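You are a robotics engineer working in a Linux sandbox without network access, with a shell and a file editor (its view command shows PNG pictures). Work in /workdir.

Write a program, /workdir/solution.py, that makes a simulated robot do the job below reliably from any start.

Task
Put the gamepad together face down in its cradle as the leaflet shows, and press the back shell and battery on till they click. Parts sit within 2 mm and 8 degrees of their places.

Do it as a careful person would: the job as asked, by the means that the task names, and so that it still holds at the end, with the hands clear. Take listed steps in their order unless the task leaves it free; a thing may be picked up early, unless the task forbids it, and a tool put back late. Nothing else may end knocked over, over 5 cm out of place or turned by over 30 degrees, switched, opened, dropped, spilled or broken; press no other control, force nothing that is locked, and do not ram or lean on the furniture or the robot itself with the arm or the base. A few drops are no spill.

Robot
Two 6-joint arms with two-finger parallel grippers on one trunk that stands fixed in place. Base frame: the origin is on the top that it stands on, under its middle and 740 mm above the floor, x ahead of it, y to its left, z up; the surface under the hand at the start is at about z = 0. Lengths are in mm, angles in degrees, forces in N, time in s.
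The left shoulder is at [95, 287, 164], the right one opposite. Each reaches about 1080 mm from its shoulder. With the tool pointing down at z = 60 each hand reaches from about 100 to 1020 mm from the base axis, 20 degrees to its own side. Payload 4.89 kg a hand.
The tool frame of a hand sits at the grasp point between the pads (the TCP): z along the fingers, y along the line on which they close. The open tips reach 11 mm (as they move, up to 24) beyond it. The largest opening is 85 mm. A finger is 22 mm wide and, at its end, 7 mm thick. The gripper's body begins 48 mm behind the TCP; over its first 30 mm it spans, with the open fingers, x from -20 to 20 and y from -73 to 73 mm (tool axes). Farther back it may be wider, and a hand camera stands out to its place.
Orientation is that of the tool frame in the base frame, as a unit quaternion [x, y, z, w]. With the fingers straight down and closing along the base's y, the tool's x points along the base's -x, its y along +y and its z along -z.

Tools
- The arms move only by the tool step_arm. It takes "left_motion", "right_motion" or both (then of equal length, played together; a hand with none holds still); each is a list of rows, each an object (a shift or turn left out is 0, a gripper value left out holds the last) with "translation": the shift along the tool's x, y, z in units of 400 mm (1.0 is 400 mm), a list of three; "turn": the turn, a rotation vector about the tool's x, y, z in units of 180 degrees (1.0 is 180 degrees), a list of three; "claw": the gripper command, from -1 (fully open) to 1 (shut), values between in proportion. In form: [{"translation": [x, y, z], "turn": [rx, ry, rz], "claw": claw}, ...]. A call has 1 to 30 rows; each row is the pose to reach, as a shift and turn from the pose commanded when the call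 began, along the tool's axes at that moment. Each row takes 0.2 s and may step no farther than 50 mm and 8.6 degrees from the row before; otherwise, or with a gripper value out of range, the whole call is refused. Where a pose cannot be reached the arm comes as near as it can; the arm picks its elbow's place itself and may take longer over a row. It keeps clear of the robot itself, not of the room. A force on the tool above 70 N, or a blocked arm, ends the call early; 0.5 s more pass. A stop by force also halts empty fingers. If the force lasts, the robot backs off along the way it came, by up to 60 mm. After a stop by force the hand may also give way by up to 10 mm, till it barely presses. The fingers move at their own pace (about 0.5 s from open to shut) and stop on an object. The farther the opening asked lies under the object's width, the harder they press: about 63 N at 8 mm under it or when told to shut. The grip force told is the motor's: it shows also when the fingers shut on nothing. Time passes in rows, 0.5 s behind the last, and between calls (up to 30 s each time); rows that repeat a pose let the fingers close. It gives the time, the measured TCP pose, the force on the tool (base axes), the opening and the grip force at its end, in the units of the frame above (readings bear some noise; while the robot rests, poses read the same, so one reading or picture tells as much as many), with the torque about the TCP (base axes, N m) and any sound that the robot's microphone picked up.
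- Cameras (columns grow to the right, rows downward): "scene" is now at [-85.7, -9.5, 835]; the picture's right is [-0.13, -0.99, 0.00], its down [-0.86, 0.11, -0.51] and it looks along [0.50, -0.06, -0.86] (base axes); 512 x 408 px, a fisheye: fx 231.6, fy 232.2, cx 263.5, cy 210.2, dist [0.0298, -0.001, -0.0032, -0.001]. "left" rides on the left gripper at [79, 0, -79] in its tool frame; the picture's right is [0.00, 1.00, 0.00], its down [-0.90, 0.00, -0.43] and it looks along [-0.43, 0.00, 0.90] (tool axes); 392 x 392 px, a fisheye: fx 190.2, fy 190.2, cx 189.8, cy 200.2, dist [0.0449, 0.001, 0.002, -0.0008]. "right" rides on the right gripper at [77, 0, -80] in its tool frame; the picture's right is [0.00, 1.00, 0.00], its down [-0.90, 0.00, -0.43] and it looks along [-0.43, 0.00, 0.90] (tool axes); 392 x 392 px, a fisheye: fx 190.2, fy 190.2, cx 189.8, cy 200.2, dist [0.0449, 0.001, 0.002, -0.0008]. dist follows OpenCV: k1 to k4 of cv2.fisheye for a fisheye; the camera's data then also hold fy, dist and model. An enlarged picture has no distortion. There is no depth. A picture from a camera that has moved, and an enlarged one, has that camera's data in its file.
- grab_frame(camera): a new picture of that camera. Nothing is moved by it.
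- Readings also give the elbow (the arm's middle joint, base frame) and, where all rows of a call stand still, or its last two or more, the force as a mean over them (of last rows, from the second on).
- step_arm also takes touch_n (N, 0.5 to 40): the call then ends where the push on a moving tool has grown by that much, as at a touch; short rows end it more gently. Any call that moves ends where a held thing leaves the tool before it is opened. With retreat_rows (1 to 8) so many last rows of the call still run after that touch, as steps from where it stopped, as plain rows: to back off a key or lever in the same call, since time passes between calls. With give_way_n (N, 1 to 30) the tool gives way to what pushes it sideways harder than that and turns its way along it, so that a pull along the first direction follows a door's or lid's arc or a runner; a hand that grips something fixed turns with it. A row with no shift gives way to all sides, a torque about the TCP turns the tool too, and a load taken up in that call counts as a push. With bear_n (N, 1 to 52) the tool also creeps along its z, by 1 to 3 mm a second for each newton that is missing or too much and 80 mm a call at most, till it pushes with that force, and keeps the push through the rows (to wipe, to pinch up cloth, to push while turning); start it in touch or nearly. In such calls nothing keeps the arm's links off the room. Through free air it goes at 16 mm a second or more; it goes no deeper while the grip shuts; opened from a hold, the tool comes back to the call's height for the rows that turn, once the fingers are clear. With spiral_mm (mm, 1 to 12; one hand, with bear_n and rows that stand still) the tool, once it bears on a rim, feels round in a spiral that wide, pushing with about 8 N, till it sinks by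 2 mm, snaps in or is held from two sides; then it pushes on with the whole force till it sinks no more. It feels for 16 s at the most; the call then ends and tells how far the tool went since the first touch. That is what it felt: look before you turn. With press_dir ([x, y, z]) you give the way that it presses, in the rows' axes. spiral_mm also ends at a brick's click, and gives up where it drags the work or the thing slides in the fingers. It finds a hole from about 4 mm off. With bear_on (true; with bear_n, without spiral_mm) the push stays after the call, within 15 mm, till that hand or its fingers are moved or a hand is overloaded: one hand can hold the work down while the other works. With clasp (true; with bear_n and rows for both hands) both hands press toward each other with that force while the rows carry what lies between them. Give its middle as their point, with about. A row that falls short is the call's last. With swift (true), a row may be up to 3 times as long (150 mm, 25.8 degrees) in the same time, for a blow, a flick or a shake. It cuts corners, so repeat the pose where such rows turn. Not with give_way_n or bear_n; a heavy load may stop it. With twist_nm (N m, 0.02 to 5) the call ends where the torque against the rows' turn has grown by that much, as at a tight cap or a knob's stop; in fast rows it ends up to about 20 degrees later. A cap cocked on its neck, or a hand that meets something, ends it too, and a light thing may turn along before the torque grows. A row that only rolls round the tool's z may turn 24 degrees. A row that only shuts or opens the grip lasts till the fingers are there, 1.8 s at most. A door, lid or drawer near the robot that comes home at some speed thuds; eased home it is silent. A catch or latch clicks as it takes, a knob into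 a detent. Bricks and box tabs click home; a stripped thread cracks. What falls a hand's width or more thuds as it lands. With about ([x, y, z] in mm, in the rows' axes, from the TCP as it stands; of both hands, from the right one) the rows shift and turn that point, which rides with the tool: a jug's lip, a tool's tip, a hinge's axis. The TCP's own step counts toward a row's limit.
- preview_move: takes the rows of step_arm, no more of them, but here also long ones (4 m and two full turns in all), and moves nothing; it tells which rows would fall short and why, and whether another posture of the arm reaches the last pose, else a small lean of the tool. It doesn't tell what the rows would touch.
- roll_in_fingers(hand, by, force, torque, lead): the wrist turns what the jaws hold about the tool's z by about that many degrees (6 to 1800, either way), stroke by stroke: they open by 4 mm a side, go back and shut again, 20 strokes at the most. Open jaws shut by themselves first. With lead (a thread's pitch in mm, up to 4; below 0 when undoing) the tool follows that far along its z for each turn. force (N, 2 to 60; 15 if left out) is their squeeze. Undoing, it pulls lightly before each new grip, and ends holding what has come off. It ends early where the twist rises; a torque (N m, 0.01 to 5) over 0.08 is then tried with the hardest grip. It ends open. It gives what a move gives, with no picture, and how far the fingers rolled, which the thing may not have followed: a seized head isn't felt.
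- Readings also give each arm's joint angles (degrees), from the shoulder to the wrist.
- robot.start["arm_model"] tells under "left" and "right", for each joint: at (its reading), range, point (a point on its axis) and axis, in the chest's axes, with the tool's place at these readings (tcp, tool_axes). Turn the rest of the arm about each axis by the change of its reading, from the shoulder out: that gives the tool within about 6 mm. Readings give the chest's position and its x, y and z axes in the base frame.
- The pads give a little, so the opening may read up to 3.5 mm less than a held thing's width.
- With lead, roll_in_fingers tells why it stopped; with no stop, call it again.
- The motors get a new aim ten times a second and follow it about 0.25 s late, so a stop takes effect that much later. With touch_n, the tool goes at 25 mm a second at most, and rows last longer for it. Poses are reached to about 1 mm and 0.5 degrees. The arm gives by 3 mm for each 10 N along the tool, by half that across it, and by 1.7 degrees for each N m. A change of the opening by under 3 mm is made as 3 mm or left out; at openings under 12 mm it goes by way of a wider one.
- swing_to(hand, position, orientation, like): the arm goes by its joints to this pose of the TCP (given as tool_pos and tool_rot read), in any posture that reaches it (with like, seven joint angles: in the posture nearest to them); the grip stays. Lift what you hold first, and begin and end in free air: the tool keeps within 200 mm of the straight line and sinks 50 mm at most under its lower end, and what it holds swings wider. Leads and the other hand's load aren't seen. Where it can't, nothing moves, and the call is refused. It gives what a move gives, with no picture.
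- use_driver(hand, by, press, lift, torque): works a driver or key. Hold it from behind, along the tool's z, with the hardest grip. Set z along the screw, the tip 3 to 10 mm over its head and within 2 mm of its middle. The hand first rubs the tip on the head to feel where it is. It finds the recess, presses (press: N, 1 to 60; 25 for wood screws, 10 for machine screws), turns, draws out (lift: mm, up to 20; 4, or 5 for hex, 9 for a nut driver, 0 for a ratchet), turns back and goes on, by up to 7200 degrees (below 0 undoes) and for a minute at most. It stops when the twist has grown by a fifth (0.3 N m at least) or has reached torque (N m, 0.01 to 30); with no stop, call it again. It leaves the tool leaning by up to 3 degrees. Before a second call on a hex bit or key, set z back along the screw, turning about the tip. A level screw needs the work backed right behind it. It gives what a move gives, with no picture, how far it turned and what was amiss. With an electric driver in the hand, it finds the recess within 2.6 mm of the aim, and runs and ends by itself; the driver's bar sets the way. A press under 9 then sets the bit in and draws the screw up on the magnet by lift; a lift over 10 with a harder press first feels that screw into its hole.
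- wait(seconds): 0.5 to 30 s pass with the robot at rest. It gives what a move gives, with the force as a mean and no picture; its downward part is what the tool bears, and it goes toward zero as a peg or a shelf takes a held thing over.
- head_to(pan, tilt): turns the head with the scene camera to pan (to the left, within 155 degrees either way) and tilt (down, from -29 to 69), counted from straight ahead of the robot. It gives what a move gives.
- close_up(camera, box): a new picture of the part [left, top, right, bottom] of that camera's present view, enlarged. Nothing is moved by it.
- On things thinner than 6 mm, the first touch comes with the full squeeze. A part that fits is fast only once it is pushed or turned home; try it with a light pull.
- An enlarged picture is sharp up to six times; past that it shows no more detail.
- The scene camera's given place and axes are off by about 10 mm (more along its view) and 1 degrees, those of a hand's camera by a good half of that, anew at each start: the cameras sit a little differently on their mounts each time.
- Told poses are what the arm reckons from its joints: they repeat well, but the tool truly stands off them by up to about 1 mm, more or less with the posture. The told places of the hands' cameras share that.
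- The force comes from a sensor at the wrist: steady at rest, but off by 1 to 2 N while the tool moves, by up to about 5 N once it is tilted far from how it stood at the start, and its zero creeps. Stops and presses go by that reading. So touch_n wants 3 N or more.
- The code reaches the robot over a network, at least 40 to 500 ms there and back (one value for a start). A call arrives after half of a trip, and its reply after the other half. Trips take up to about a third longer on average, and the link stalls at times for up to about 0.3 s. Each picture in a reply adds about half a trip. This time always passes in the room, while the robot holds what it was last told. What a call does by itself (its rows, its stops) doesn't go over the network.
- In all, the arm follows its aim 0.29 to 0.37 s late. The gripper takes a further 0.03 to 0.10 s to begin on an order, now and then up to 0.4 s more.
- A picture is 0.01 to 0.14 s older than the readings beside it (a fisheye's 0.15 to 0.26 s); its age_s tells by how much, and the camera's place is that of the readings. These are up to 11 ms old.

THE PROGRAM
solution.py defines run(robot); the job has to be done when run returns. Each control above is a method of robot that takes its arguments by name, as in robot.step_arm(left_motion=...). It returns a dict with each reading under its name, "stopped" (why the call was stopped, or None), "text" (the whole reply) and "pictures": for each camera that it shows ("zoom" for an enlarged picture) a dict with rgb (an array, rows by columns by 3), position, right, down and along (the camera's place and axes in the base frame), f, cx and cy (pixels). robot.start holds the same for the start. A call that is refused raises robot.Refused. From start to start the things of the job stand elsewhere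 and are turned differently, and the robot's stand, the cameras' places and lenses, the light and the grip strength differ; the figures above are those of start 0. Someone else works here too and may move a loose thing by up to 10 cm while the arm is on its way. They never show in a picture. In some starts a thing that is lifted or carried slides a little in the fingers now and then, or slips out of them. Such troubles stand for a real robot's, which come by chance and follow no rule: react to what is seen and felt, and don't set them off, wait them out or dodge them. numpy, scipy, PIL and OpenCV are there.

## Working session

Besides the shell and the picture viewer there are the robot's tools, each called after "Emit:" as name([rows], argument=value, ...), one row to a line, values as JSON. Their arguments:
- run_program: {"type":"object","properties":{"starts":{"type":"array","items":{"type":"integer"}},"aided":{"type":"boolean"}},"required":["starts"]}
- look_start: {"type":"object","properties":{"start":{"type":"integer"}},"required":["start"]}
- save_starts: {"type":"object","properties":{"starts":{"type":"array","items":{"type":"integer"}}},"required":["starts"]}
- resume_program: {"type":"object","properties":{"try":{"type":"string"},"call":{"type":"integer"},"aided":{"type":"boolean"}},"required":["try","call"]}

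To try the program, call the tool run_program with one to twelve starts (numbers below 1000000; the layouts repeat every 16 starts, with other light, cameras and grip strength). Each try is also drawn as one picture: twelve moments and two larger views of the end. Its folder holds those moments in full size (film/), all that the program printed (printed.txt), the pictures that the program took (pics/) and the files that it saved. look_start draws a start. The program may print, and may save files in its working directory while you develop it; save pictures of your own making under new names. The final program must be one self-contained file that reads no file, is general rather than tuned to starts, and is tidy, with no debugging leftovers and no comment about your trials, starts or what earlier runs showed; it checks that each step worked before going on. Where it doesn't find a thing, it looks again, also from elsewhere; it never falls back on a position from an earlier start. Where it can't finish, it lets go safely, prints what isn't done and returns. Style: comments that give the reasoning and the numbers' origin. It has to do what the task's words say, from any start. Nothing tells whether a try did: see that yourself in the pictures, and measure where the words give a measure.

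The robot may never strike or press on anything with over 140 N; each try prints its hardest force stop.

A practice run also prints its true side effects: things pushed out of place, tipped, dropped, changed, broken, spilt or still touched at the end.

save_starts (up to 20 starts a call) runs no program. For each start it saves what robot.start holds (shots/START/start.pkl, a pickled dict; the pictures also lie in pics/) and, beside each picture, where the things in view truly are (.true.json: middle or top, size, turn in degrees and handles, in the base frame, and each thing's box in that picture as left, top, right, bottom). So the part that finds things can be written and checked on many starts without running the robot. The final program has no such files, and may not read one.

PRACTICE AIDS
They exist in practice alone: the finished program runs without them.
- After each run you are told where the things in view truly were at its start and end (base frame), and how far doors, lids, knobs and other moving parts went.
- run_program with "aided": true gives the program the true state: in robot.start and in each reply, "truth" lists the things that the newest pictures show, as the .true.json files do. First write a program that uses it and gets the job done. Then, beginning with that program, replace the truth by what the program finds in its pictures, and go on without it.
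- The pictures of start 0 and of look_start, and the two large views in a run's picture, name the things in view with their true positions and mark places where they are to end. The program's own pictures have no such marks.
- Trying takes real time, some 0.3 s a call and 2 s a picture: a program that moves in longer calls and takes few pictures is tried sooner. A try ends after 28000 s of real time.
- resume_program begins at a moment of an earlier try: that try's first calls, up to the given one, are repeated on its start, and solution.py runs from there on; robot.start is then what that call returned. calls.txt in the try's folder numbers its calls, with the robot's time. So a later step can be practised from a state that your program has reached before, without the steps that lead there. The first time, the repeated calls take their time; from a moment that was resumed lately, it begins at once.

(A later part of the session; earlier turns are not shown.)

Emit:
run_program(starts=[310000,310001,310018,310035,310052,310069,310086,310103,310120,310137,310155,310173])

```text
start 310000: the program ran to its end; ended at 1372 s after 756 calls; force stops 0; side effects: none; picture: runs/098_start310000/film.png
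truly, at the start (base frame, mm): gamepad face shell middle [390.0, 195.0, 26.0], turned -90.0 degrees; cross key middle [113.0, -76.0, 6.0], turned -121.0 degrees; menu key strip middle [275.0, 256.0, 16.0], turned 61.0 degrees; shoulder key middle [216.0, 168.0, 15.0], turned 82.0 degrees; shoulder key middle [350.0, 310.0, 6.0], turned -176.0 degrees; small vibration motor middle [258.0, 160.0, 19.0], turned 19.0 degrees; rubber contact pad middle [228.0, -145.0, 21.0], turned -90.0 degrees; rubber contact pad middle [228.0, -210.0, 21.0], turned -90.0 degrees; gamepad circuit board middle [300.0, -210.0, 23.0], turned -90.0 degrees; gamepad back shell middle [395.0, -210.0, 19.0], turned -90.0 degrees; clip-on battery middle [431.0, -19.0, 17.0], turned -115.0 degrees; gamepad leaflet middle [587.0, -78.0, 133.0], turned -89.0 degrees; springs case middle [660.0, 510.0, 32.0], turned -87.0 degrees; fuses case middle [667.0, 342.0, 32.0], turned -92.0 degrees; gamepad kit board middle [320.0, -10.0, 10.0], turned -90.0 degrees; gamepad cradle middle [255.0, -10.0, 20.0], turned -90.0 degrees
truly, at the end (base frame, mm): gamepad face shell middle [256.0, -10.0, 33.0], turned -90.0 degrees; menu key strip middle [252.0, -10.0, 27.0], turned -90.0 degrees; shoulder key middle [293.0, 30.0, 30.0], turned -90.0 degrees; shoulder key middle [293.0, -50.0, 30.0], turned -90.0 degrees; small vibration motor middle [230.0, 44.0, 34.0], turned -70.0 degrees; gamepad back shell middle [256.0, -10.0, 42.0], turned -90.0 degrees; clip-on battery middle [268.0, -10.0, 55.0], turned -90.0 degrees; gamepad kit board middle [320.0, -10.0, 10.0], turned -90.0 degrees; gamepad cradle middle [255.0, -10.0, 20.0], turned -90.0 degrees; gamepad leaflet middle [587.0, -78.0, 133.0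], turned -89.0 degrees
cross key: as the cross key sits in the fingers, they have no room at its seat
The gamepad is put together; the back shell and the battery have clicked.

start 310001: the program ran to its end; ended at 1444 s after 1021 calls; force stops 0; side effects: none; picture: runs/098_start310001/film.png
truly, at the start (base frame, mm): gamepad face shell middle [390.0, 95.0, 26.0], turned -90.0 degrees; cross key middle [296.0, 201.0, 11.0], turned -65.0 degrees; pink gamepad button middle [268.0, 155.0, 16.0], turned -30.0 degrees; blue gamepad button middle [206.0, 178.0, 16.0], turned 63.0 degrees; menu key strip middle [179.0, 106.0, 5.0], turned -100.0 degrees; shoulder key middle [350.0, 203.0, 5.0], turned -147.0 degrees; small vibration motor middle [177.0, -166.0, 9.0], turned 79.0 degrees; rubber contact pad middle [228.0, -245.0, 21.0], turned -90.0 degrees; rubber contact pad middle [228.0, -310.0, 21.0], turned -90.0 degrees; gamepad circuit board middle [300.0, -310.0, 23.0], turned -90.0 degrees; gamepad back shell middle [407.0, -300.0, 19.0], turned -91.0 degrees; clip-on battery middle [356.0, -120.0, 17.0], turned -34.0 degrees; gamepad leaflet middle [575.0, -163.0, 133.0], turned -92.0 degrees; fuses case middle [667.0, 242.0, 32.0], turned -92.0 degrees; hinges case middle [657.0, -615.0, 32.0], turned -95.0 degrees; gamepad kit board middle [320.0, -110.0, 10.0], turned -90.0 degrees
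truly, at the end (base frame, mm): gamepad face shell middle [256.0, -110.0, 33.0], turned -90.0 degrees; cross key middle [262.0, -157.0, 26.0], turned 89.0 degrees; pink gamepad button middle [250.0, -62.0, 26.0], turned -23.0 degrees; blue gamepad button middle [262.0, -74.0, 26.0], turned -73.0 degrees; menu key strip middle [253.0, -110.0, 27.0], turned -90.0 degrees; shoulder key middle [293.0, -70.0, 30.0], turned -89.0 degrees; shoulder key middle [293.0, -149.0, 30.0], turned -90.0 degrees; small vibration motor middle [229.0, -163.0, 34.0], turned -131.0 degrees; rubber contact pad middle [262.0, -62.0, 35.0], turned 1.0 degrees; rubber contact pad middle [262.0, -158.0, 35.0], turned 90.0 degrees; gamepad circuit board middle [263.0, -110.0, 41.0], turned -90.0 degrees; gamepad back shell middle [256.0, -110.0, 42.0], turned -90.0 degrees; clip-on battery middle [268.0, -110.0, 55.0], turned -90.0 degrees; gamepad kit board middle [320.0, -110.0, 10.0], turned -90.0 degrees; gamepad cradle middle [255.0, -110.0, 20.0], turned -90.0 degrees; gamepad leaflet middle [575.0, -163.0, 133.0], turned -92.0 degrees
shoulder key: stopped in row 5 (right hand): the held thing left the tool; the commanded pose is now the measured one
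shoulder key: the shoulder key does not go in
white button: it is no longer seen in its seat
The gamepad is put together; the back shell and the battery have clicked.

start 310018: the program ran to its end; ended at 1508 s after 826 calls; force stops 0; side effects: none; picture: runs/098_start310018/film.png
truly, at the start (base frame, mm): gamepad face shell middle [401.0, 214.0, 26.0], turned -80.0 degrees; cross key middle [87.0, -21.0, 6.0], turned 145.0 degrees; green gamepad button middle [177.0, 200.0, 6.0], turned 86.0 degrees; pink gamepad button middle [240.0, 262.0, 16.0], turned -132.0 degrees; blue gamepad button middle [138.0, 31.0, 6.0], turned -74.0 degrees; white gamepad button middle [122.0, 306.0, 7.0], turned 137.0 degrees; menu key strip middle [101.0, 209.0, 6.0], turned 1.0 degrees; shoulder key middle [161.0, 134.0, 5.0], turned -176.0 degrees; shoulder key middle [242.0, 193.0, 15.0], turned 42.0 degrees; small vibration motor middle [283.0, 307.0, 8.0], turned 4.0 degrees; small vibration motor middle [300.0, 154.0, 19.0], turned -108.0 degrees; rubber contact pad middle [228.0, -145.0, 21.0], turned -90.0 degrees; rubber contact pad middle [228.0, -210.0, 21.0], turned -90.0 degrees; gamepad circuit board middle [300.0, -210.0, 23.0], turned -90.0 degrees; gamepad back shell middle [395.0, -210.0, 19.0], turned -90.0 degrees; clip-on battery middle [436.0, -56.0, 17.0], turned 85.0 degrees
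truly, at the end (base frame, mm): gamepad face shell middle [256.0, -10.0, 33.0], turned -90.0 degrees; green gamepad button middle [262.0, 51.0, 26.0], turned -57.0 degrees; pink gamepad button middle [249.0, 38.0, 26.0], turned -156.0 degrees; blue gamepad button middle [262.0, 26.0, 26.0], turned -45.0 degrees; white gamepad button middle [274.0, -10.0, 26.0], turned 150.0 degrees; shoulder key middle [293.0, -50.0, 30.0], turned -90.0 degrees; shoulder key middle [292.0, 30.0, 30.0], turned -90.0 degrees; small vibration motor middle [230.0, -63.0, 34.0], turned -9.0 degrees; small vibration motor middle [229.0, 42.0, 34.0], turned -4.0 degrees; rubber contact pad middle [262.0, 38.0, 35.0], turned 180.0 degrees; gamepad circuit board middle [263.0, -10.0, 41.0], turned -90.0 degrees; gamepad back shell middle [256.0, -10.0, 42.0], turned -90.0 degrees; clip-on battery middle [268.0, -10.0, 55.0], turned 90.0 degrees; gamepad kit board middle [320.0, -10.0, 10.0], turned -90.0 degrees; gamepad cradle middle [255.0, -10.0, 20.0], turned -90.0 degrees; gamepad leaflet middle [613.0, -20.0, 133.0], turned -88.0 degrees
cross key: as the cross key sits in the fingers, they have no room at its seat
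The gamepad is put together; the back shell and the battery have clicked.

start 310035: the program ran to its end; ended at 1600 s after 1330 calls; force stops 0; side effects: none; picture: runs/098_start310035/film.png
truly, at the start (base frame, mm): gamepad face shell middle [390.0, 295.0, 26.0], turned -90.0 degrees; cross key middle [128.0, 259.0, 6.0], turned 19.0 degrees; orange gamepad button middle [225.0, 357.0, 16.0], turned 26.0 degrees; green gamepad button middle [106.0, 98.0, 6.0], turned -147.0 degrees; pink gamepad button middle [254.0, 311.0, 16.0], turned -140.0 degrees; blue gamepad button middle [81.0, 296.0, 6.0], turned -139.0 degrees; white gamepad button middle [265.0, 204.0, 16.0], turned -40.0 degrees; menu key strip middle [228.0, 406.0, 5.0], turned 117.0 degrees; shoulder key middle [318.0, 206.0, 15.0], turned 177.0 degrees; shoulder key middle [12.0, 283.0, 5.0], turned -20.0 degrees; small vibration motor middle [166.0, 150.0, 9.0], turned -78.0 degrees; small vibration motor middle [215.0, 301.0, 19.0], turned 50.0 degrees; rubber contact pad middle [228.0, -45.0, 21.0], turned -90.0 degrees; rubber contact pad middle [228.0, -110.0, 21.0], turned -90.0 degrees; gamepad circuit board middle [300.0, -110.0, 23.0], turned -90.0 degrees; gamepad back shell middle [421.0, -74.0, 19.0], turned 96.0 degrees
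truly, at the end (base frame, mm): gamepad face shell middle [256.0, 90.0, 33.0], turned -90.0 degrees; cross key middle [262.0, 42.0, 26.0], turned -180.0 degrees; orange gamepad button middle [274.0, 139.0, 26.0], turned 175.0 degrees; pink gamepad button middle [249.0, 139.0, 26.0], turned 11.0 degrees; white gamepad button middle [274.0, 90.0, 26.0], turned -72.0 degrees; menu key strip middle [253.0, 90.0, 27.0], turned 91.0 degrees; shoulder key middle [292.0, 131.0, 30.0], turned -90.0 degrees; shoulder key middle [293.0, 51.0, 30.0], turned -90.0 degrees; small vibration motor middle [230.0, 37.0, 34.0], turned -108.0 degrees; small vibration motor middle [229.0, 144.0, 34.0], turned 139.0 degrees; gamepad circuit board middle [263.0, 90.0, 41.0], turned -90.0 degrees; gamepad back shell middle [256.0, 90.0, 42.0], turned -90.0 degrees; clip-on battery middle [268.0, 90.0, 55.0], turned 90.0 degrees; gamepad kit board middle [320.0, 90.0, 10.0], turned -90.0 degrees; gamepad cradle middle [255.0, 90.0, 20.0], turned -90.0 degrees; gamepad leaflet middle [606.0, 48.0, 133.0], turned -91.0 degrees
menu strip: the fingers met something beside the menu strip
menu strip: the fingers met something beside the menu strip
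The gamepad is put together; the back shell and the battery have clicked.

start 310052: the program ran to its end; ended at 1657 s after 886 calls; force stops 0; side effects: none; picture: runs/098_start310052/film.png
truly, at the start (base frame, mm): gamepad face shell middle [390.0, 295.0, 26.0], turned -90.0 degrees; cross key middle [237.0, 223.0, 16.0], turned -122.0 degrees; orange gamepad button middle [140.0, 121.0, 6.0], turned 73.0 degrees; green gamepad button middle [233.0, 401.0, 7.0], turned 167.0 degrees; pink gamepad button middle [364.0, 404.0, 6.0], turned -15.0 degrees; blue gamepad button middle [132.0, 197.0, 6.0], turned -100.0 degrees; white gamepad button middle [-5.0, 214.0, 6.0], turned -81.0 degrees; menu key strip middle [14.0, 163.0, 6.0], turned -17.0 degrees; shoulder key middle [68.0, 129.0, 5.0], turned 97.0 degrees; shoulder key middle [271.0, 352.0, 15.0], turned -90.0 degrees; small vibration motor middle [165.0, 315.0, 9.0], turned -92.0 degrees; small vibration motor middle [176.0, 275.0, 9.0], turned 83.0 degrees; rubber contact pad middle [228.0, -45.0, 21.0], turned -90.0 degrees; rubber contact pad middle [228.0, -110.0, 21.0], turned -90.0 degrees; gamepad circuit board middle [300.0, -110.0, 23.0], turned -90.0 degrees; gamepad back shell middle [395.0, -110.0, 19.0], turned -90.0 degrees
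truly, at the end (base frame, mm): gamepad face shell middle [256.0, 90.0, 33.0], turned -90.0 degrees; cross key middle [261.0, 42.0, 26.0], turned 89.0 degrees; green gamepad button middle [262.0, 150.0, 26.0], turned -33.0 degrees; pink gamepad button middle [249.0, 138.0, 26.0], turned 167.0 degrees; shoulder key middle [293.0, 50.0, 30.0], turned -90.0 degrees; shoulder key middle [292.0, 130.0, 30.0], turned -90.0 degrees; small vibration motor middle [229.0, 142.0, 34.0], turned -18.0 degrees; small vibration motor middle [229.0, 37.0, 34.0], turned -129.0 degrees; gamepad back shell middle [256.0, 90.0, 42.0], turned -90.0 degrees; clip-on battery middle [268.0, 90.0, 55.0], turned -90.0 degrees; gamepad kit board middle [320.0, 90.0, 10.0], turned -90.0 degrees; gamepad cradle middle [255.0, 90.0, 20.0], turned -90.0 degrees; gamepad leaflet middle [614.0, 75.0, 133.0], turned -90.0 degrees
cross key: as the cross key sits in the fingers, they have no room at its seat
The gamepad is put together; the back shell and the battery have clicked.

start 310069: the program ran to its end; ended at 1318 s after 827 calls; force stops 0; side effects: none; picture: runs/098_start310069/film.png
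truly, at the start (base frame, mm): gamepad face shell middle [390.0, 195.0, 26.0], turned -90.0 degrees; cross key middle [140.0, -83.0, 6.0], turned 143.0 degrees; orange gamepad button middle [236.0, 299.0, 7.0], turned -167.0 degrees; blue gamepad button middle [277.0, 315.0, 6.0], turned 2.0 degrees; white gamepad button middle [267.0, 189.0, 16.0], turned -114.0 degrees; shoulder key middle [317.0, 127.0, 15.0], turned -103.0 degrees; small vibration motor middle [169.0, 210.0, 7.0], turned -88.0 degrees; small vibration motor middle [234.0, 224.0, 19.0], turned 55.0 degrees; rubber contact pad middle [228.0, -145.0, 21.0], turned -90.0 degrees; rubber contact pad middle [228.0, -210.0, 21.0], turned -90.0 degrees; gamepad circuit board middle [300.0, -210.0, 23.0], turned -90.0 degrees; gamepad back shell middle [395.0, -210.0, 19.0], turned -90.0 degrees; clip-on battery middle [374.0, 70.0, 17.0], turned -83.0 degrees; fuses case middle [667.0, 342.0, 32.0], turned -92.0 degrees; gamepad leaflet middle [585.0, 11.0, 133.0], turned -86.0 degrees; springs case middle [660.0, 510.0, 32.0], turned -87.0 degrees
truly, at the end (base frame, mm): gamepad face shell middle [256.0, -10.0, 33.0], turned -90.0 degrees; orange gamepad button middle [274.0, 38.0, 26.0], turned 56.0 degrees; blue gamepad button middle [262.0, 26.0, 26.0], turned -71.0 degrees; white gamepad button middle [274.0, -9.0, 26.0], turned 35.0 degrees; shoulder key middle [293.0, -49.0, 30.0], turned -90.0 degrees; shoulder key middle [293.0, 31.0, 30.0], turned -90.0 degrees; small vibration motor middle [229.0, 44.0, 34.0], turned -168.0 degrees; gamepad circuit board middle [263.0, -10.0, 41.0], turned -90.0 degrees; gamepad back shell middle [256.0, -10.0, 42.0], turned -90.0 degrees; clip-on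 battery middle [268.0, -10.0, 55.0], turned 90.0 degrees; gamepad kit board middle [320.0, -10.0, 10.0], turned -90.0 degrees; gamepad cradle middle [255.0, -10.0, 20.0], turned -90.0 degrees; gamepad leaflet middle [585.0, 11.0, 133.0], turned -86.0 degrees
cross key: as the cross key sits in the fingers, they have no room at its seat
The gamepad is put together; the back shell and the battery have clicked.

start 310086: the program ran to its end; ended at 1481 s after 955 calls; force stops 0; side effects: none; picture: runs/098_start310086/film.png
truly, at the start (base frame, mm): gamepad face shell middle [432.0, 110.0, 23.0], turned -95.0 degrees; cross key middle [58.0, -110.0, 6.0], turned 174.0 degrees; orange gamepad button middle [190.0, 228.0, 6.0], turned 105.0 degrees; green gamepad button middle [352.0, 116.0, 16.0], turned -127.0 degrees; pink gamepad button middle [218.0, 128.0, 16.0], turned 88.0 degrees; white gamepad button middle [338.0, 184.0, 16.0], turned -170.0 degrees; menu key strip middle [295.0, 138.0, 16.0], turned 98.0 degrees; shoulder key middle [277.0, 205.0, 5.0], turned -166.0 degrees; small vibration motor middle [264.0, 154.0, 19.0], turned 110.0 degrees; rubber contact pad middle [228.0, -245.0, 21.0], turned -90.0 degrees; rubber contact pad middle [228.0, -310.0, 21.0], turned -90.0 degrees; gamepad circuit board middle [300.0, -310.0, 23.0], turned -90.0 degrees; gamepad back shell middle [395.0, -310.0, 19.0], turned -90.0 degrees; clip-on battery middle [442.0, -85.0, 17.0], turned -173.0 degrees; fuses case middle [667.0, 242.0, 32.0], turned -92.0 degrees; hinges case middle [657.0, -615.0, 32.0], turned -95.0 degrees
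truly, at the end (base frame, mm): gamepad face shell middle [256.0, -110.0, 33.0], turned -90.0 degrees; orange gamepad button middle [274.0, -62.0, 26.0], turned 156.0 degrees; green gamepad button middle [262.0, -50.0, 26.0], turned 56.0 degrees; pink gamepad button middle [249.0, -62.0, 26.0], turned 87.0 degrees; white gamepad button middle [274.0, -111.0, 26.0], turned -146.0 degrees; menu key strip middle [252.0, -110.0, 27.0], turned -90.0 degrees; shoulder key middle [293.0, -150.0, 30.0], turned -90.0 degrees; shoulder key middle [293.0, -70.0, 30.0], turned -90.0 degrees; small vibration motor middle [229.0, -57.0, 34.0], turned 5.0 degrees; rubber contact pad middle [261.0, -158.0, 35.0], turned 90.0 degrees; gamepad circuit board middle [263.0, -110.0, 41.0], turned -90.0 degrees; gamepad back shell middle [256.0, -110.0, 42.0], turned -90.0 degrees; clip-on battery middle [268.0, -110.0, 55.0], turned -90.0 degrees; gamepad kit board middle [320.0, -110.0, 10.0], turned -90.0 degrees; gamepad cradle middle [255.0, -110.0, 20.0], turned -90.0 degrees; gamepad leaflet middle [608.0, -88.0, 133.0], turned -92.0 degrees
green button: the green button is no longer where it was seen
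cross key: as the cross key sits in the fingers, they have no room at its seat
The gamepad is put together; the back shell and the battery have clicked.

start 310103: the program ran to its end; ended at 1591 s after 1042 calls; force stops 0; side effects: none; picture: runs/098_start310103/film.png
truly, at the start (base frame, mm): gamepad face shell middle [390.0, 195.0, 26.0], turned -90.0 degrees; cross key middle [174.0, 197.0, 6.0], turned -173.0 degrees; orange gamepad button middle [185.0, 315.0, 6.0], turned 135.0 degrees; pink gamepad button middle [129.0, 86.0, 6.0], turned 122.0 degrees; menu key strip middle [281.0, 128.0, 16.0], turned 136.0 degrees; shoulder key middle [172.0, 119.0, 6.0], turned 169.0 degrees; small vibration motor middle [326.0, 279.0, 19.0], turned 163.0 degrees; small vibration motor middle [170.0, 54.0, 9.0], turned 120.0 degrees; rubber contact pad middle [228.0, -145.0, 21.0], turned -90.0 degrees; rubber contact pad middle [228.0, -210.0, 21.0], turned -90.0 degrees; gamepad circuit board middle [300.0, -210.0, 23.0], turned -90.0 degrees; gamepad back shell middle [395.0, -210.0, 19.0], turned -90.0 degrees; clip-on battery middle [383.0, 42.0, 17.0], turned -25.0 degrees; gamepad leaflet middle [603.0, 12.0, 133.0], turned -85.0 degrees; springs case middle [660.0, 510.0, 32.0], turned -87.0 degrees; fuses case middle [667.0, 342.0, 32.0], turned -92.0 degrees
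truly, at the end (base frame, mm): gamepad face shell middle [255.0, -10.0, 33.0], turned -90.0 degrees; cross key middle [261.0, -58.0, 26.0], turned -90.0 degrees; orange gamepad button middle [274.0, 37.0, 26.0], turned -8.0 degrees; pink gamepad button middle [249.0, 38.0, 26.0], turned 58.0 degrees; menu key strip middle [252.0, -11.0, 27.0], turned -90.0 degrees; shoulder key middle [292.0, 30.0, 30.0], turned -90.0 degrees; shoulder key middle [292.0, -50.0, 30.0], turned -91.0 degrees; small vibration motor middle [229.0, 43.0, 34.0], turned 72.0 degrees; small vibration motor middle [229.0, -63.0, 34.0], turned 89.0 degrees; gamepad circuit board middle [262.0, -11.0, 41.0], turned -91.0 degrees; gamepad back shell middle [255.0, -10.0, 42.0], turned -90.0 degrees; clip-on battery middle [267.0, -10.0, 55.0], turned 90.0 degrees; gamepad kit board middle [320.0, -10.0, 10.0], turned -90.0 degrees; gamepad cradle middle [255.0, -10.0, 20.0], turned -90.0 degrees; gamepad leaflet middle [603.0, 12.0, 133.0], turned -85.0 degrees
back shell: stopped in row 6 (right hand): the held thing left the tool; the commanded pose is now the measured one
battery: stopped in row 8 (right hand): the held thing left the tool; the commanded pose is now the measured one
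The gamepad is put together; the back shell and the battery have clicked.

start 310120: the program ran to its end; ended at 1269 s after 841 calls; force stops 0; side effects: none; picture: runs/098_start310120/film.png
truly, at the start (base frame, mm): gamepad face shell middle [406.0, 223.0, 26.0], turned 80.0 degrees; cross key middle [142.0, 188.0, 6.0], turned 174.0 degrees; green gamepad button middle [174.0, 353.0, 6.0], turned -88.0 degrees; pink gamepad button middle [118.0, 100.0, 6.0], turned -84.0 degrees; white gamepad button middle [133.0, 28.0, 6.0], turned -53.0 degrees; menu key strip middle [212.0, 173.0, 16.0], turned 160.0 degrees; shoulder key middle [321.0, 354.0, 5.0], turned 151.0 degrees; shoulder key middle [260.0, 271.0, 15.0], turned -112.0 degrees; small vibration motor middle [273.0, 186.0, 19.0], turned 150.0 degrees; small vibration motor middle [163.0, 243.0, 9.0], turned -174.0 degrees; rubber contact pad middle [228.0, -95.0, 21.0], turned -90.0 degrees; rubber contact pad middle [228.0, -160.0, 21.0], turned -90.0 degrees; gamepad circuit board middle [300.0, -160.0, 23.0], turned -90.0 degrees; gamepad back shell middle [417.0, -103.0, 19.0], turned 93.0 degrees; clip-on battery middle [413.0, 90.0, 17.0], turned 97.0 degrees; gamepad leaflet middle [589.0, -22.0, 133.0], turned -87.0 degrees
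truly, at the end (base frame, mm): gamepad face shell middle [256.0, 41.0, 33.0], turned -90.0 degrees; green gamepad button middle [262.0, 101.0, 26.0], turned 177.0 degrees; menu key strip middle [252.0, 41.0, 27.0], turned 90.0 degrees; shoulder key middle [293.0, 81.0, 30.0], turned -90.0 degrees; shoulder key middle [293.0, 1.0, 30.0], turned -90.0 degrees; small vibration motor middle [229.0, 94.0, 34.0], turned 46.0 degrees; gamepad back shell middle [256.0, 41.0, 42.0], turned -90.0 degrees; clip-on battery middle [268.0, 41.0, 55.0], turned -90.0 degrees; gamepad kit board middle [320.0, 40.0, 10.0], turned -90.0 degrees; gamepad cradle middle [255.0, 40.0, 20.0], turned -90.0 degrees; gamepad leaflet middle [589.0, -22.0, 133.0], turned -87.0 degrees
menu strip: the menu strip is not held as meant
shoulder key: the shoulder key is not held as meant
The gamepad is put together; the back shell and the battery have clicked.

start 310137: the program ran to its end; ended at 1020 s after 770 calls; force stops 0; side effects: none; picture: runs/098_start310137/film.png
truly, at the start (base frame, mm): gamepad face shell middle [393.0, 176.0, 26.0], turned 89.0 degrees; cross key middle [91.0, 190.0, 6.0], turned -3.0 degrees; orange gamepad button middle [314.0, 236.0, 16.0], turned -147.0 degrees; green gamepad button middle [138.0, -79.0, 6.0], turned 171.0 degrees; pink gamepad button middle [309.0, 274.0, 16.0], turned -122.0 degrees; blue gamepad button middle [159.0, 52.0, 6.0], turned 101.0 degrees; white gamepad button middle [140.0, 132.0, 6.0], turned -53.0 degrees; menu key strip middle [199.0, 303.0, 6.0], turned 24.0 degrees; shoulder key middle [176.0, 176.0, 5.0], turned 91.0 degrees; shoulder key middle [214.0, 182.0, 15.0], turned -33.0 degrees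; small vibration motor middle [136.0, 90.0, 9.0], turned -141.0 degrees; small vibration motor middle [260.0, 303.0, 9.0], turned 7.0 degrees; rubber contact pad middle [228.0, -145.0, 21.0], turned -90.0 degrees; rubber contact pad middle [228.0, -210.0, 21.0], turned -90.0 degrees; gamepad circuit board middle [300.0, -210.0, 23.0], turned -90.0 degrees; gamepad back shell middle [395.0, -210.0, 19.0], turned -90.0 degrees
truly, at the end (base frame, mm): gamepad face shell middle [256.0, -10.0, 33.0], turned -90.0 degrees; orange gamepad button middle [275.0, 38.0, 26.0], turned -147.0 degrees; pink gamepad button middle [249.0, 38.0, 26.0], turned -123.0 degrees; menu key strip middle [253.0, -10.0, 27.0], turned 90.0 degrees; shoulder key middle [292.0, -50.0, 30.0], turned -90.0 degrees; shoulder key middle [293.0, 30.0, 30.0], turned -90.0 degrees; small vibration motor middle [230.0, -64.0, 34.0], turned -125.0 degrees; rubber contact pad middle [262.0, -58.0, 35.0], turned -90.0 degrees; rubber contact pad middle [262.0, 38.0, 35.0], turned -90.0 degrees; gamepad circuit board middle [263.0, -10.0, 41.0], turned -90.0 degrees; gamepad back shell middle [256.0, -10.0, 42.0], turned -90.0 degrees; clip-on battery middle [268.0, -10.0, 55.0], turned -90.0 degrees; gamepad kit board middle [320.0, -10.0, 10.0], turned -90.0 degrees; gamepad cradle middle [255.0, -10.0, 20.0], turned -90.0 degrees; gamepad leaflet middle [597.0, -7.0, 133.0], turned -83.0 degrees
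cross key: as the cross key sits in the fingers, they have no room at its seat
The gamepad is put together; the back shell and the battery have clicked.

start 310155: the program ran to its end; ended at 1488 s after 979 calls; force stops 0; side effects: none; picture: runs/098_start310155/film.png
truly, at the start (base frame, mm): gamepad face shell middle [402.0, 126.0, 26.0], turned -79.0 degrees; cross key middle [240.0, 209.0, 16.0], turned -97.0 degrees; orange gamepad button middle [121.0, -68.0, 6.0], turned -82.0 degrees; green gamepad button middle [118.0, 115.0, 6.0], turned 48.0 degrees; pink gamepad button middle [341.0, 268.0, 6.0], turned -57.0 degrees; blue gamepad button middle [176.0, 88.0, 6.0], turned 158.0 degrees; white gamepad button middle [300.0, 70.0, 16.0], turned 65.0 degrees; menu key strip middle [117.0, 214.0, 6.0], turned 104.0 degrees; shoulder key middle [201.0, 264.0, 5.0], turned 30.0 degrees; shoulder key middle [179.0, 215.0, 11.0], turned -2.0 degrees; small vibration motor middle [340.0, 228.0, 19.0], turned -178.0 degrees; small vibration motor middle [155.0, 279.0, 9.0], turned -6.0 degrees; rubber contact pad middle [228.0, -195.0, 21.0], turned -90.0 degrees; rubber contact pad middle [228.0, -260.0, 21.0], turned -90.0 degrees; gamepad circuit board middle [300.0, -260.0, 23.0], turned -90.0 degrees; gamepad back shell middle [395.0, -260.0, 19.0], turned -90.0 degrees
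truly, at the end (base frame, mm): gamepad face shell middle [255.0, -59.0, 33.0], turned -90.0 degrees; cross key middle [261.0, -107.0, 26.0], turned -89.0 degrees; pink gamepad button middle [249.0, -11.0, 26.0], turned -57.0 degrees; blue gamepad button middle [261.0, -23.0, 26.0], turned 132.0 degrees; white gamepad button middle [273.0, -59.0, 26.0], turned -145.0 degrees; shoulder key middle [292.0, -19.0, 30.0], turned -90.0 degrees; shoulder key middle [293.0, -99.0, 30.0], turned -90.0 degrees; small vibration motor middle [229.0, -6.0, 34.0], turned -148.0 degrees; small vibration motor middle [229.0, -112.0, 34.0], turned 6.0 degrees; rubber contact pad middle [261.0, -10.0, 35.0], turned 90.0 degrees; rubber contact pad middle [261.0, -107.0, 35.0], turned 1.0 degrees; gamepad circuit board middle [262.0, -59.0, 41.0], turned -90.0 degrees; gamepad back shell middle [255.0, -59.0, 42.0], turned -90.0 degrees; clip-on battery middle [267.0, -59.0, 55.0], turned -90.0 degrees; gamepad kit board middle [320.0, -60.0, 10.0], turned -90.0 degrees; gamepad cradle middle [255.0, -60.0, 20.0], turned -90.0 degrees
shoulder key: stopped in row 7 (right hand): the held thing left the tool; the commanded pose is now the measured one
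battery: the battery does not go in
The gamepad is put together; the back shell and the battery have clicked.

start 310173: the program ran to its end; ended at 1184 s after 751 calls; force stops 1, the hardest at 70 N; side effects: none; picture: runs/098_start310173/film.png
truly, at the start (base frame, mm): gamepad face shell middle [393.0, 158.0, 26.0], turned -90.0 degrees; cross key middle [240.0, 116.0, 16.0], turned -21.0 degrees; orange gamepad button middle [327.0, 310.0, 6.0], turned 9.0 degrees; pink gamepad button middle [148.0, 9.0, 6.0], turned 99.0 degrees; blue gamepad button middle [162.0, -46.0, 6.0], turned -123.0 degrees; white gamepad button middle [268.0, 315.0, 6.0], turned 6.0 degrees; shoulder key middle [168.0, 312.0, 5.0], turned -88.0 degrees; small vibration motor middle [162.0, 74.0, 9.0], turned 140.0 degrees; small vibration motor middle [176.0, 192.0, 9.0], turned -9.0 degrees; rubber contact pad middle [228.0, -145.0, 21.0], turned -90.0 degrees; rubber contact pad middle [228.0, -210.0, 21.0], turned -90.0 degrees; gamepad circuit board middle [300.0, -210.0, 23.0], turned -90.0 degrees; gamepad back shell middle [395.0, -210.0, 19.0], turned -90.0 degrees; clip-on battery middle [414.0, -66.0, 17.0], turned 75.0 degrees; gamepad leaflet middle [608.0, -34.0, 133.0], turned -90.0 degrees; springs case middle [660.0, 510.0, 32.0], turned -87.0 degrees
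truly, at the end (base frame, mm): gamepad face shell middle [256.0, -10.0, 33.0], turned -90.0 degrees; cross key middle [262.0, -58.0, 26.0], turned 0.0 degrees; orange gamepad button middle [274.0, 38.0, 26.0], turned -170.0 degrees; white gamepad button middle [274.0, -10.0, 26.0], turned 51.0 degrees; shoulder key middle [293.0, -50.0, 30.0], turned -90.0 degrees; shoulder key middle [293.0, 30.0, 30.0], turned -90.0 degrees; gamepad back shell middle [256.0, -10.0, 42.0], turned -90.0 degrees; clip-on battery middle [268.0, -10.0, 55.0], turned 90.0 degrees; gamepad kit board middle [320.0, -10.0, 10.0], turned -90.0 degrees; gamepad cradle middle [255.0, -10.0, 20.0], turned -90.0 degrees; gamepad leaflet middle [608.0, -34.0, 133.0], turned -90.0 degrees
cross key: as the cross key sits in the fingers, they have no room at its seat
contact pad: stopped in row 3 (right hand): the force on the tool passed its limit at 70 N (the readings are from after the stop); the commanded pose is now the measured one
The gamepad is put together; the back shell and the battery have clicked.
```

```bash
cd /workdir; ls runs/098_start310001; cat runs/098_start310001/printed.txt; cat sheet.py; ls runs/098_start310001/pics | wc -l
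```

```text
calls.txt
film
film.png
pics
printed.txt
solution.py
shoulder key: stopped in row 5 (right hand): the held thing left the tool; the commanded pose is now the measured one
shoulder key: the shoulder key does not go in
white button: it is no longer seen in its seat
The gamepad is put together; the back shell and the battery have clicked.
import cv2,numpy as np,glob,sys,os
def sheet(d,names,out='a',cols=4,size=392):
    ims=[]
    for n in names:
        f=glob.glob('%s/pics/%03d_*.png'%(d,n))[0]
        im=cv2.resize(cv2.imread(f),(size,size),interpolation=cv2.INTER_AREA); cv2.putText(im,str(n),(3,13),0,.45,(0,255,255),1); ims.append(im)
    ims+=[ims[0]*0]*(-len(ims)%cols)
    cv2.imwrite('v/%s.png'%out,np.vstack([np.hstack(ims[i:i+cols]) for i in range(0,len(ims),cols)]))
def nums(d): return sorted({int(os.path.basename(f).split('_')[0]) for f in glob.glob(d+'/pics/*.png')})
if __name__=='__main__':
    d=glob.glob('runs/%s'%sys.argv[1].replace(':','_start'))[0]
    a,b=int(sys.argv[2]),int(sys.argv[3]); ns=[n for n in nums(d) if a<=n<=b]
    if len(sys.argv)>6 and sys.argv[6]=='pairs': ns=[n for n in ns if n-1 in ns]
    print(ns); sheet(d,ns,'a',int(sys.argv[4]),int(sys.argv[5]))
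398
```

View /workdir/runs/098_start310001/film.png

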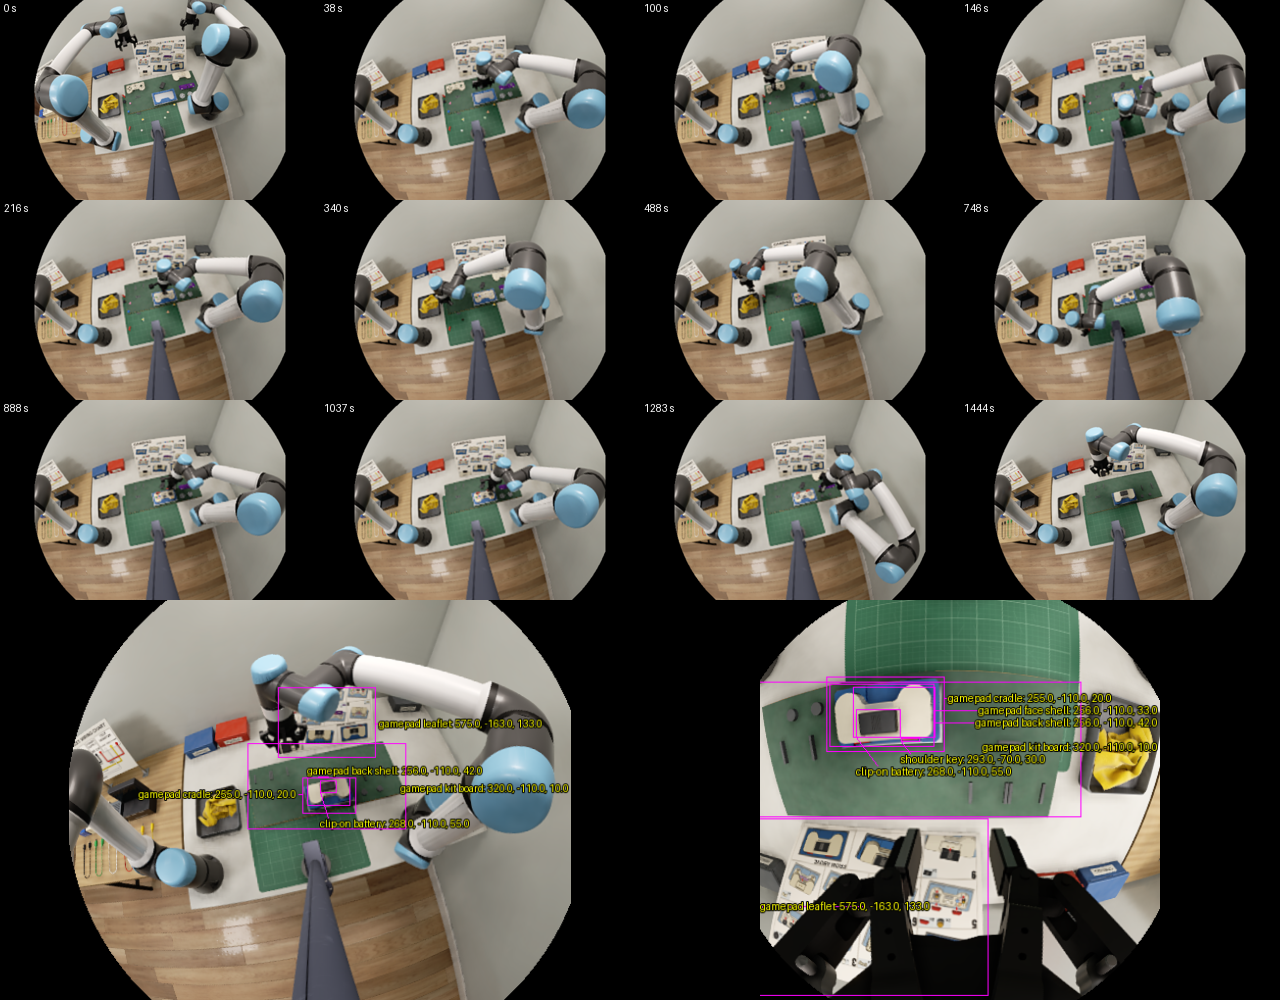

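```bash
cd /workdir
cat src/z_run.py; head -5 runs/098_start310001/calls.txt; ls runs/098_start310001/pics | tail -5
```

```text
# ---------------------------------------------------------------------------
# The job
# ---------------------------------------------------------------------------

# The leaflet's steps in their order, each part with its seat in the face shell's frame: the seats are
# the shell's holes, rings, slots and pins. The outer button goes first, as it has the least room.
STEPS = [(FACE, flat(0, 0, 0)),
         (BUTTONS['green'], flat(6, 60.5, -2.6)), (BUTTONS['white'], flat(18, 0, -2.6)),
         (BUTTONS['orange'], flat(18.5, 48, -2.6)), (BUTTONS['blue'], flat(6, 35.5, -2.6)),
         (BUTTONS['pink'], flat(-6.5, 48, -2.6)),
         (STRIP, flat(-3, 0, -2.5)), (CROSS, flat(6, -48, -2.6)),
         (MOTOR, flat(-26.3, 52.8, 2.5)), (MOTOR, flat(-26.3, -52.8, 2.5)),
         (KEY, flat(37, 39.75, 2.5)), (KEY, flat(37, -39.75, 2.5)),
         (PAD, flat(6, 48, 10.4)), (PAD, flat(6, -48, 10.4)),
         (CIRCUIT, flat(8, 0, 15)), (BACK, flat(0, 0, 10.2)), (BATTERY, flat(12, 0, 24.4))]


def run(robot):
    """Does the job; where it cannot, it lets go safely and tells what is left."""
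    np.set_printoptions(suppress=True, precision=2); note('start')  #D
    rig, fitter, done = Rig(robot), None, 0
    try:
        # The right arm does all the work, so the left one goes out of its way.
        rig.left.park()
        fitter = Fitter(rig)
        for kind, seat in STEPS:
            # Each of these covers parts that are in, and so is the last chance to put them right.
            if kind in (PAD, CIRCUIT, BACK) and kind is not STEPS[done - 1][0]:
                fitter.refit_strays(STEPS[:done])
            fitter.fit(kind, seat)
            done += 1
        print('The gamepad is put together; the back shell and the battery have clicked.')
    except MISHAPS as trouble:
        note('FAILED', _tb.format_exc())
        print('Stopped: %s. Not done: %s.' % (trouble, ', '.join(kind.name for kind, _ in STEPS[done:])))
    try:
        if fitter:
            fitter.let_go_safely()
        rig.right.withdraw()
    except MISHAPS as trouble:
        print('The hand could not withdraw: %s.' % trouble)
    note('END', rig.reading['t'])
1 0.1 s preview_move
2 5.0 s step_arm
3 9.8 s step_arm
4 12.9 s step_arm
5 13.1 s preview_move
994_zoom.png
995_zoom.json
995_zoom.png
998_zoom.json
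998_zoom.png
```

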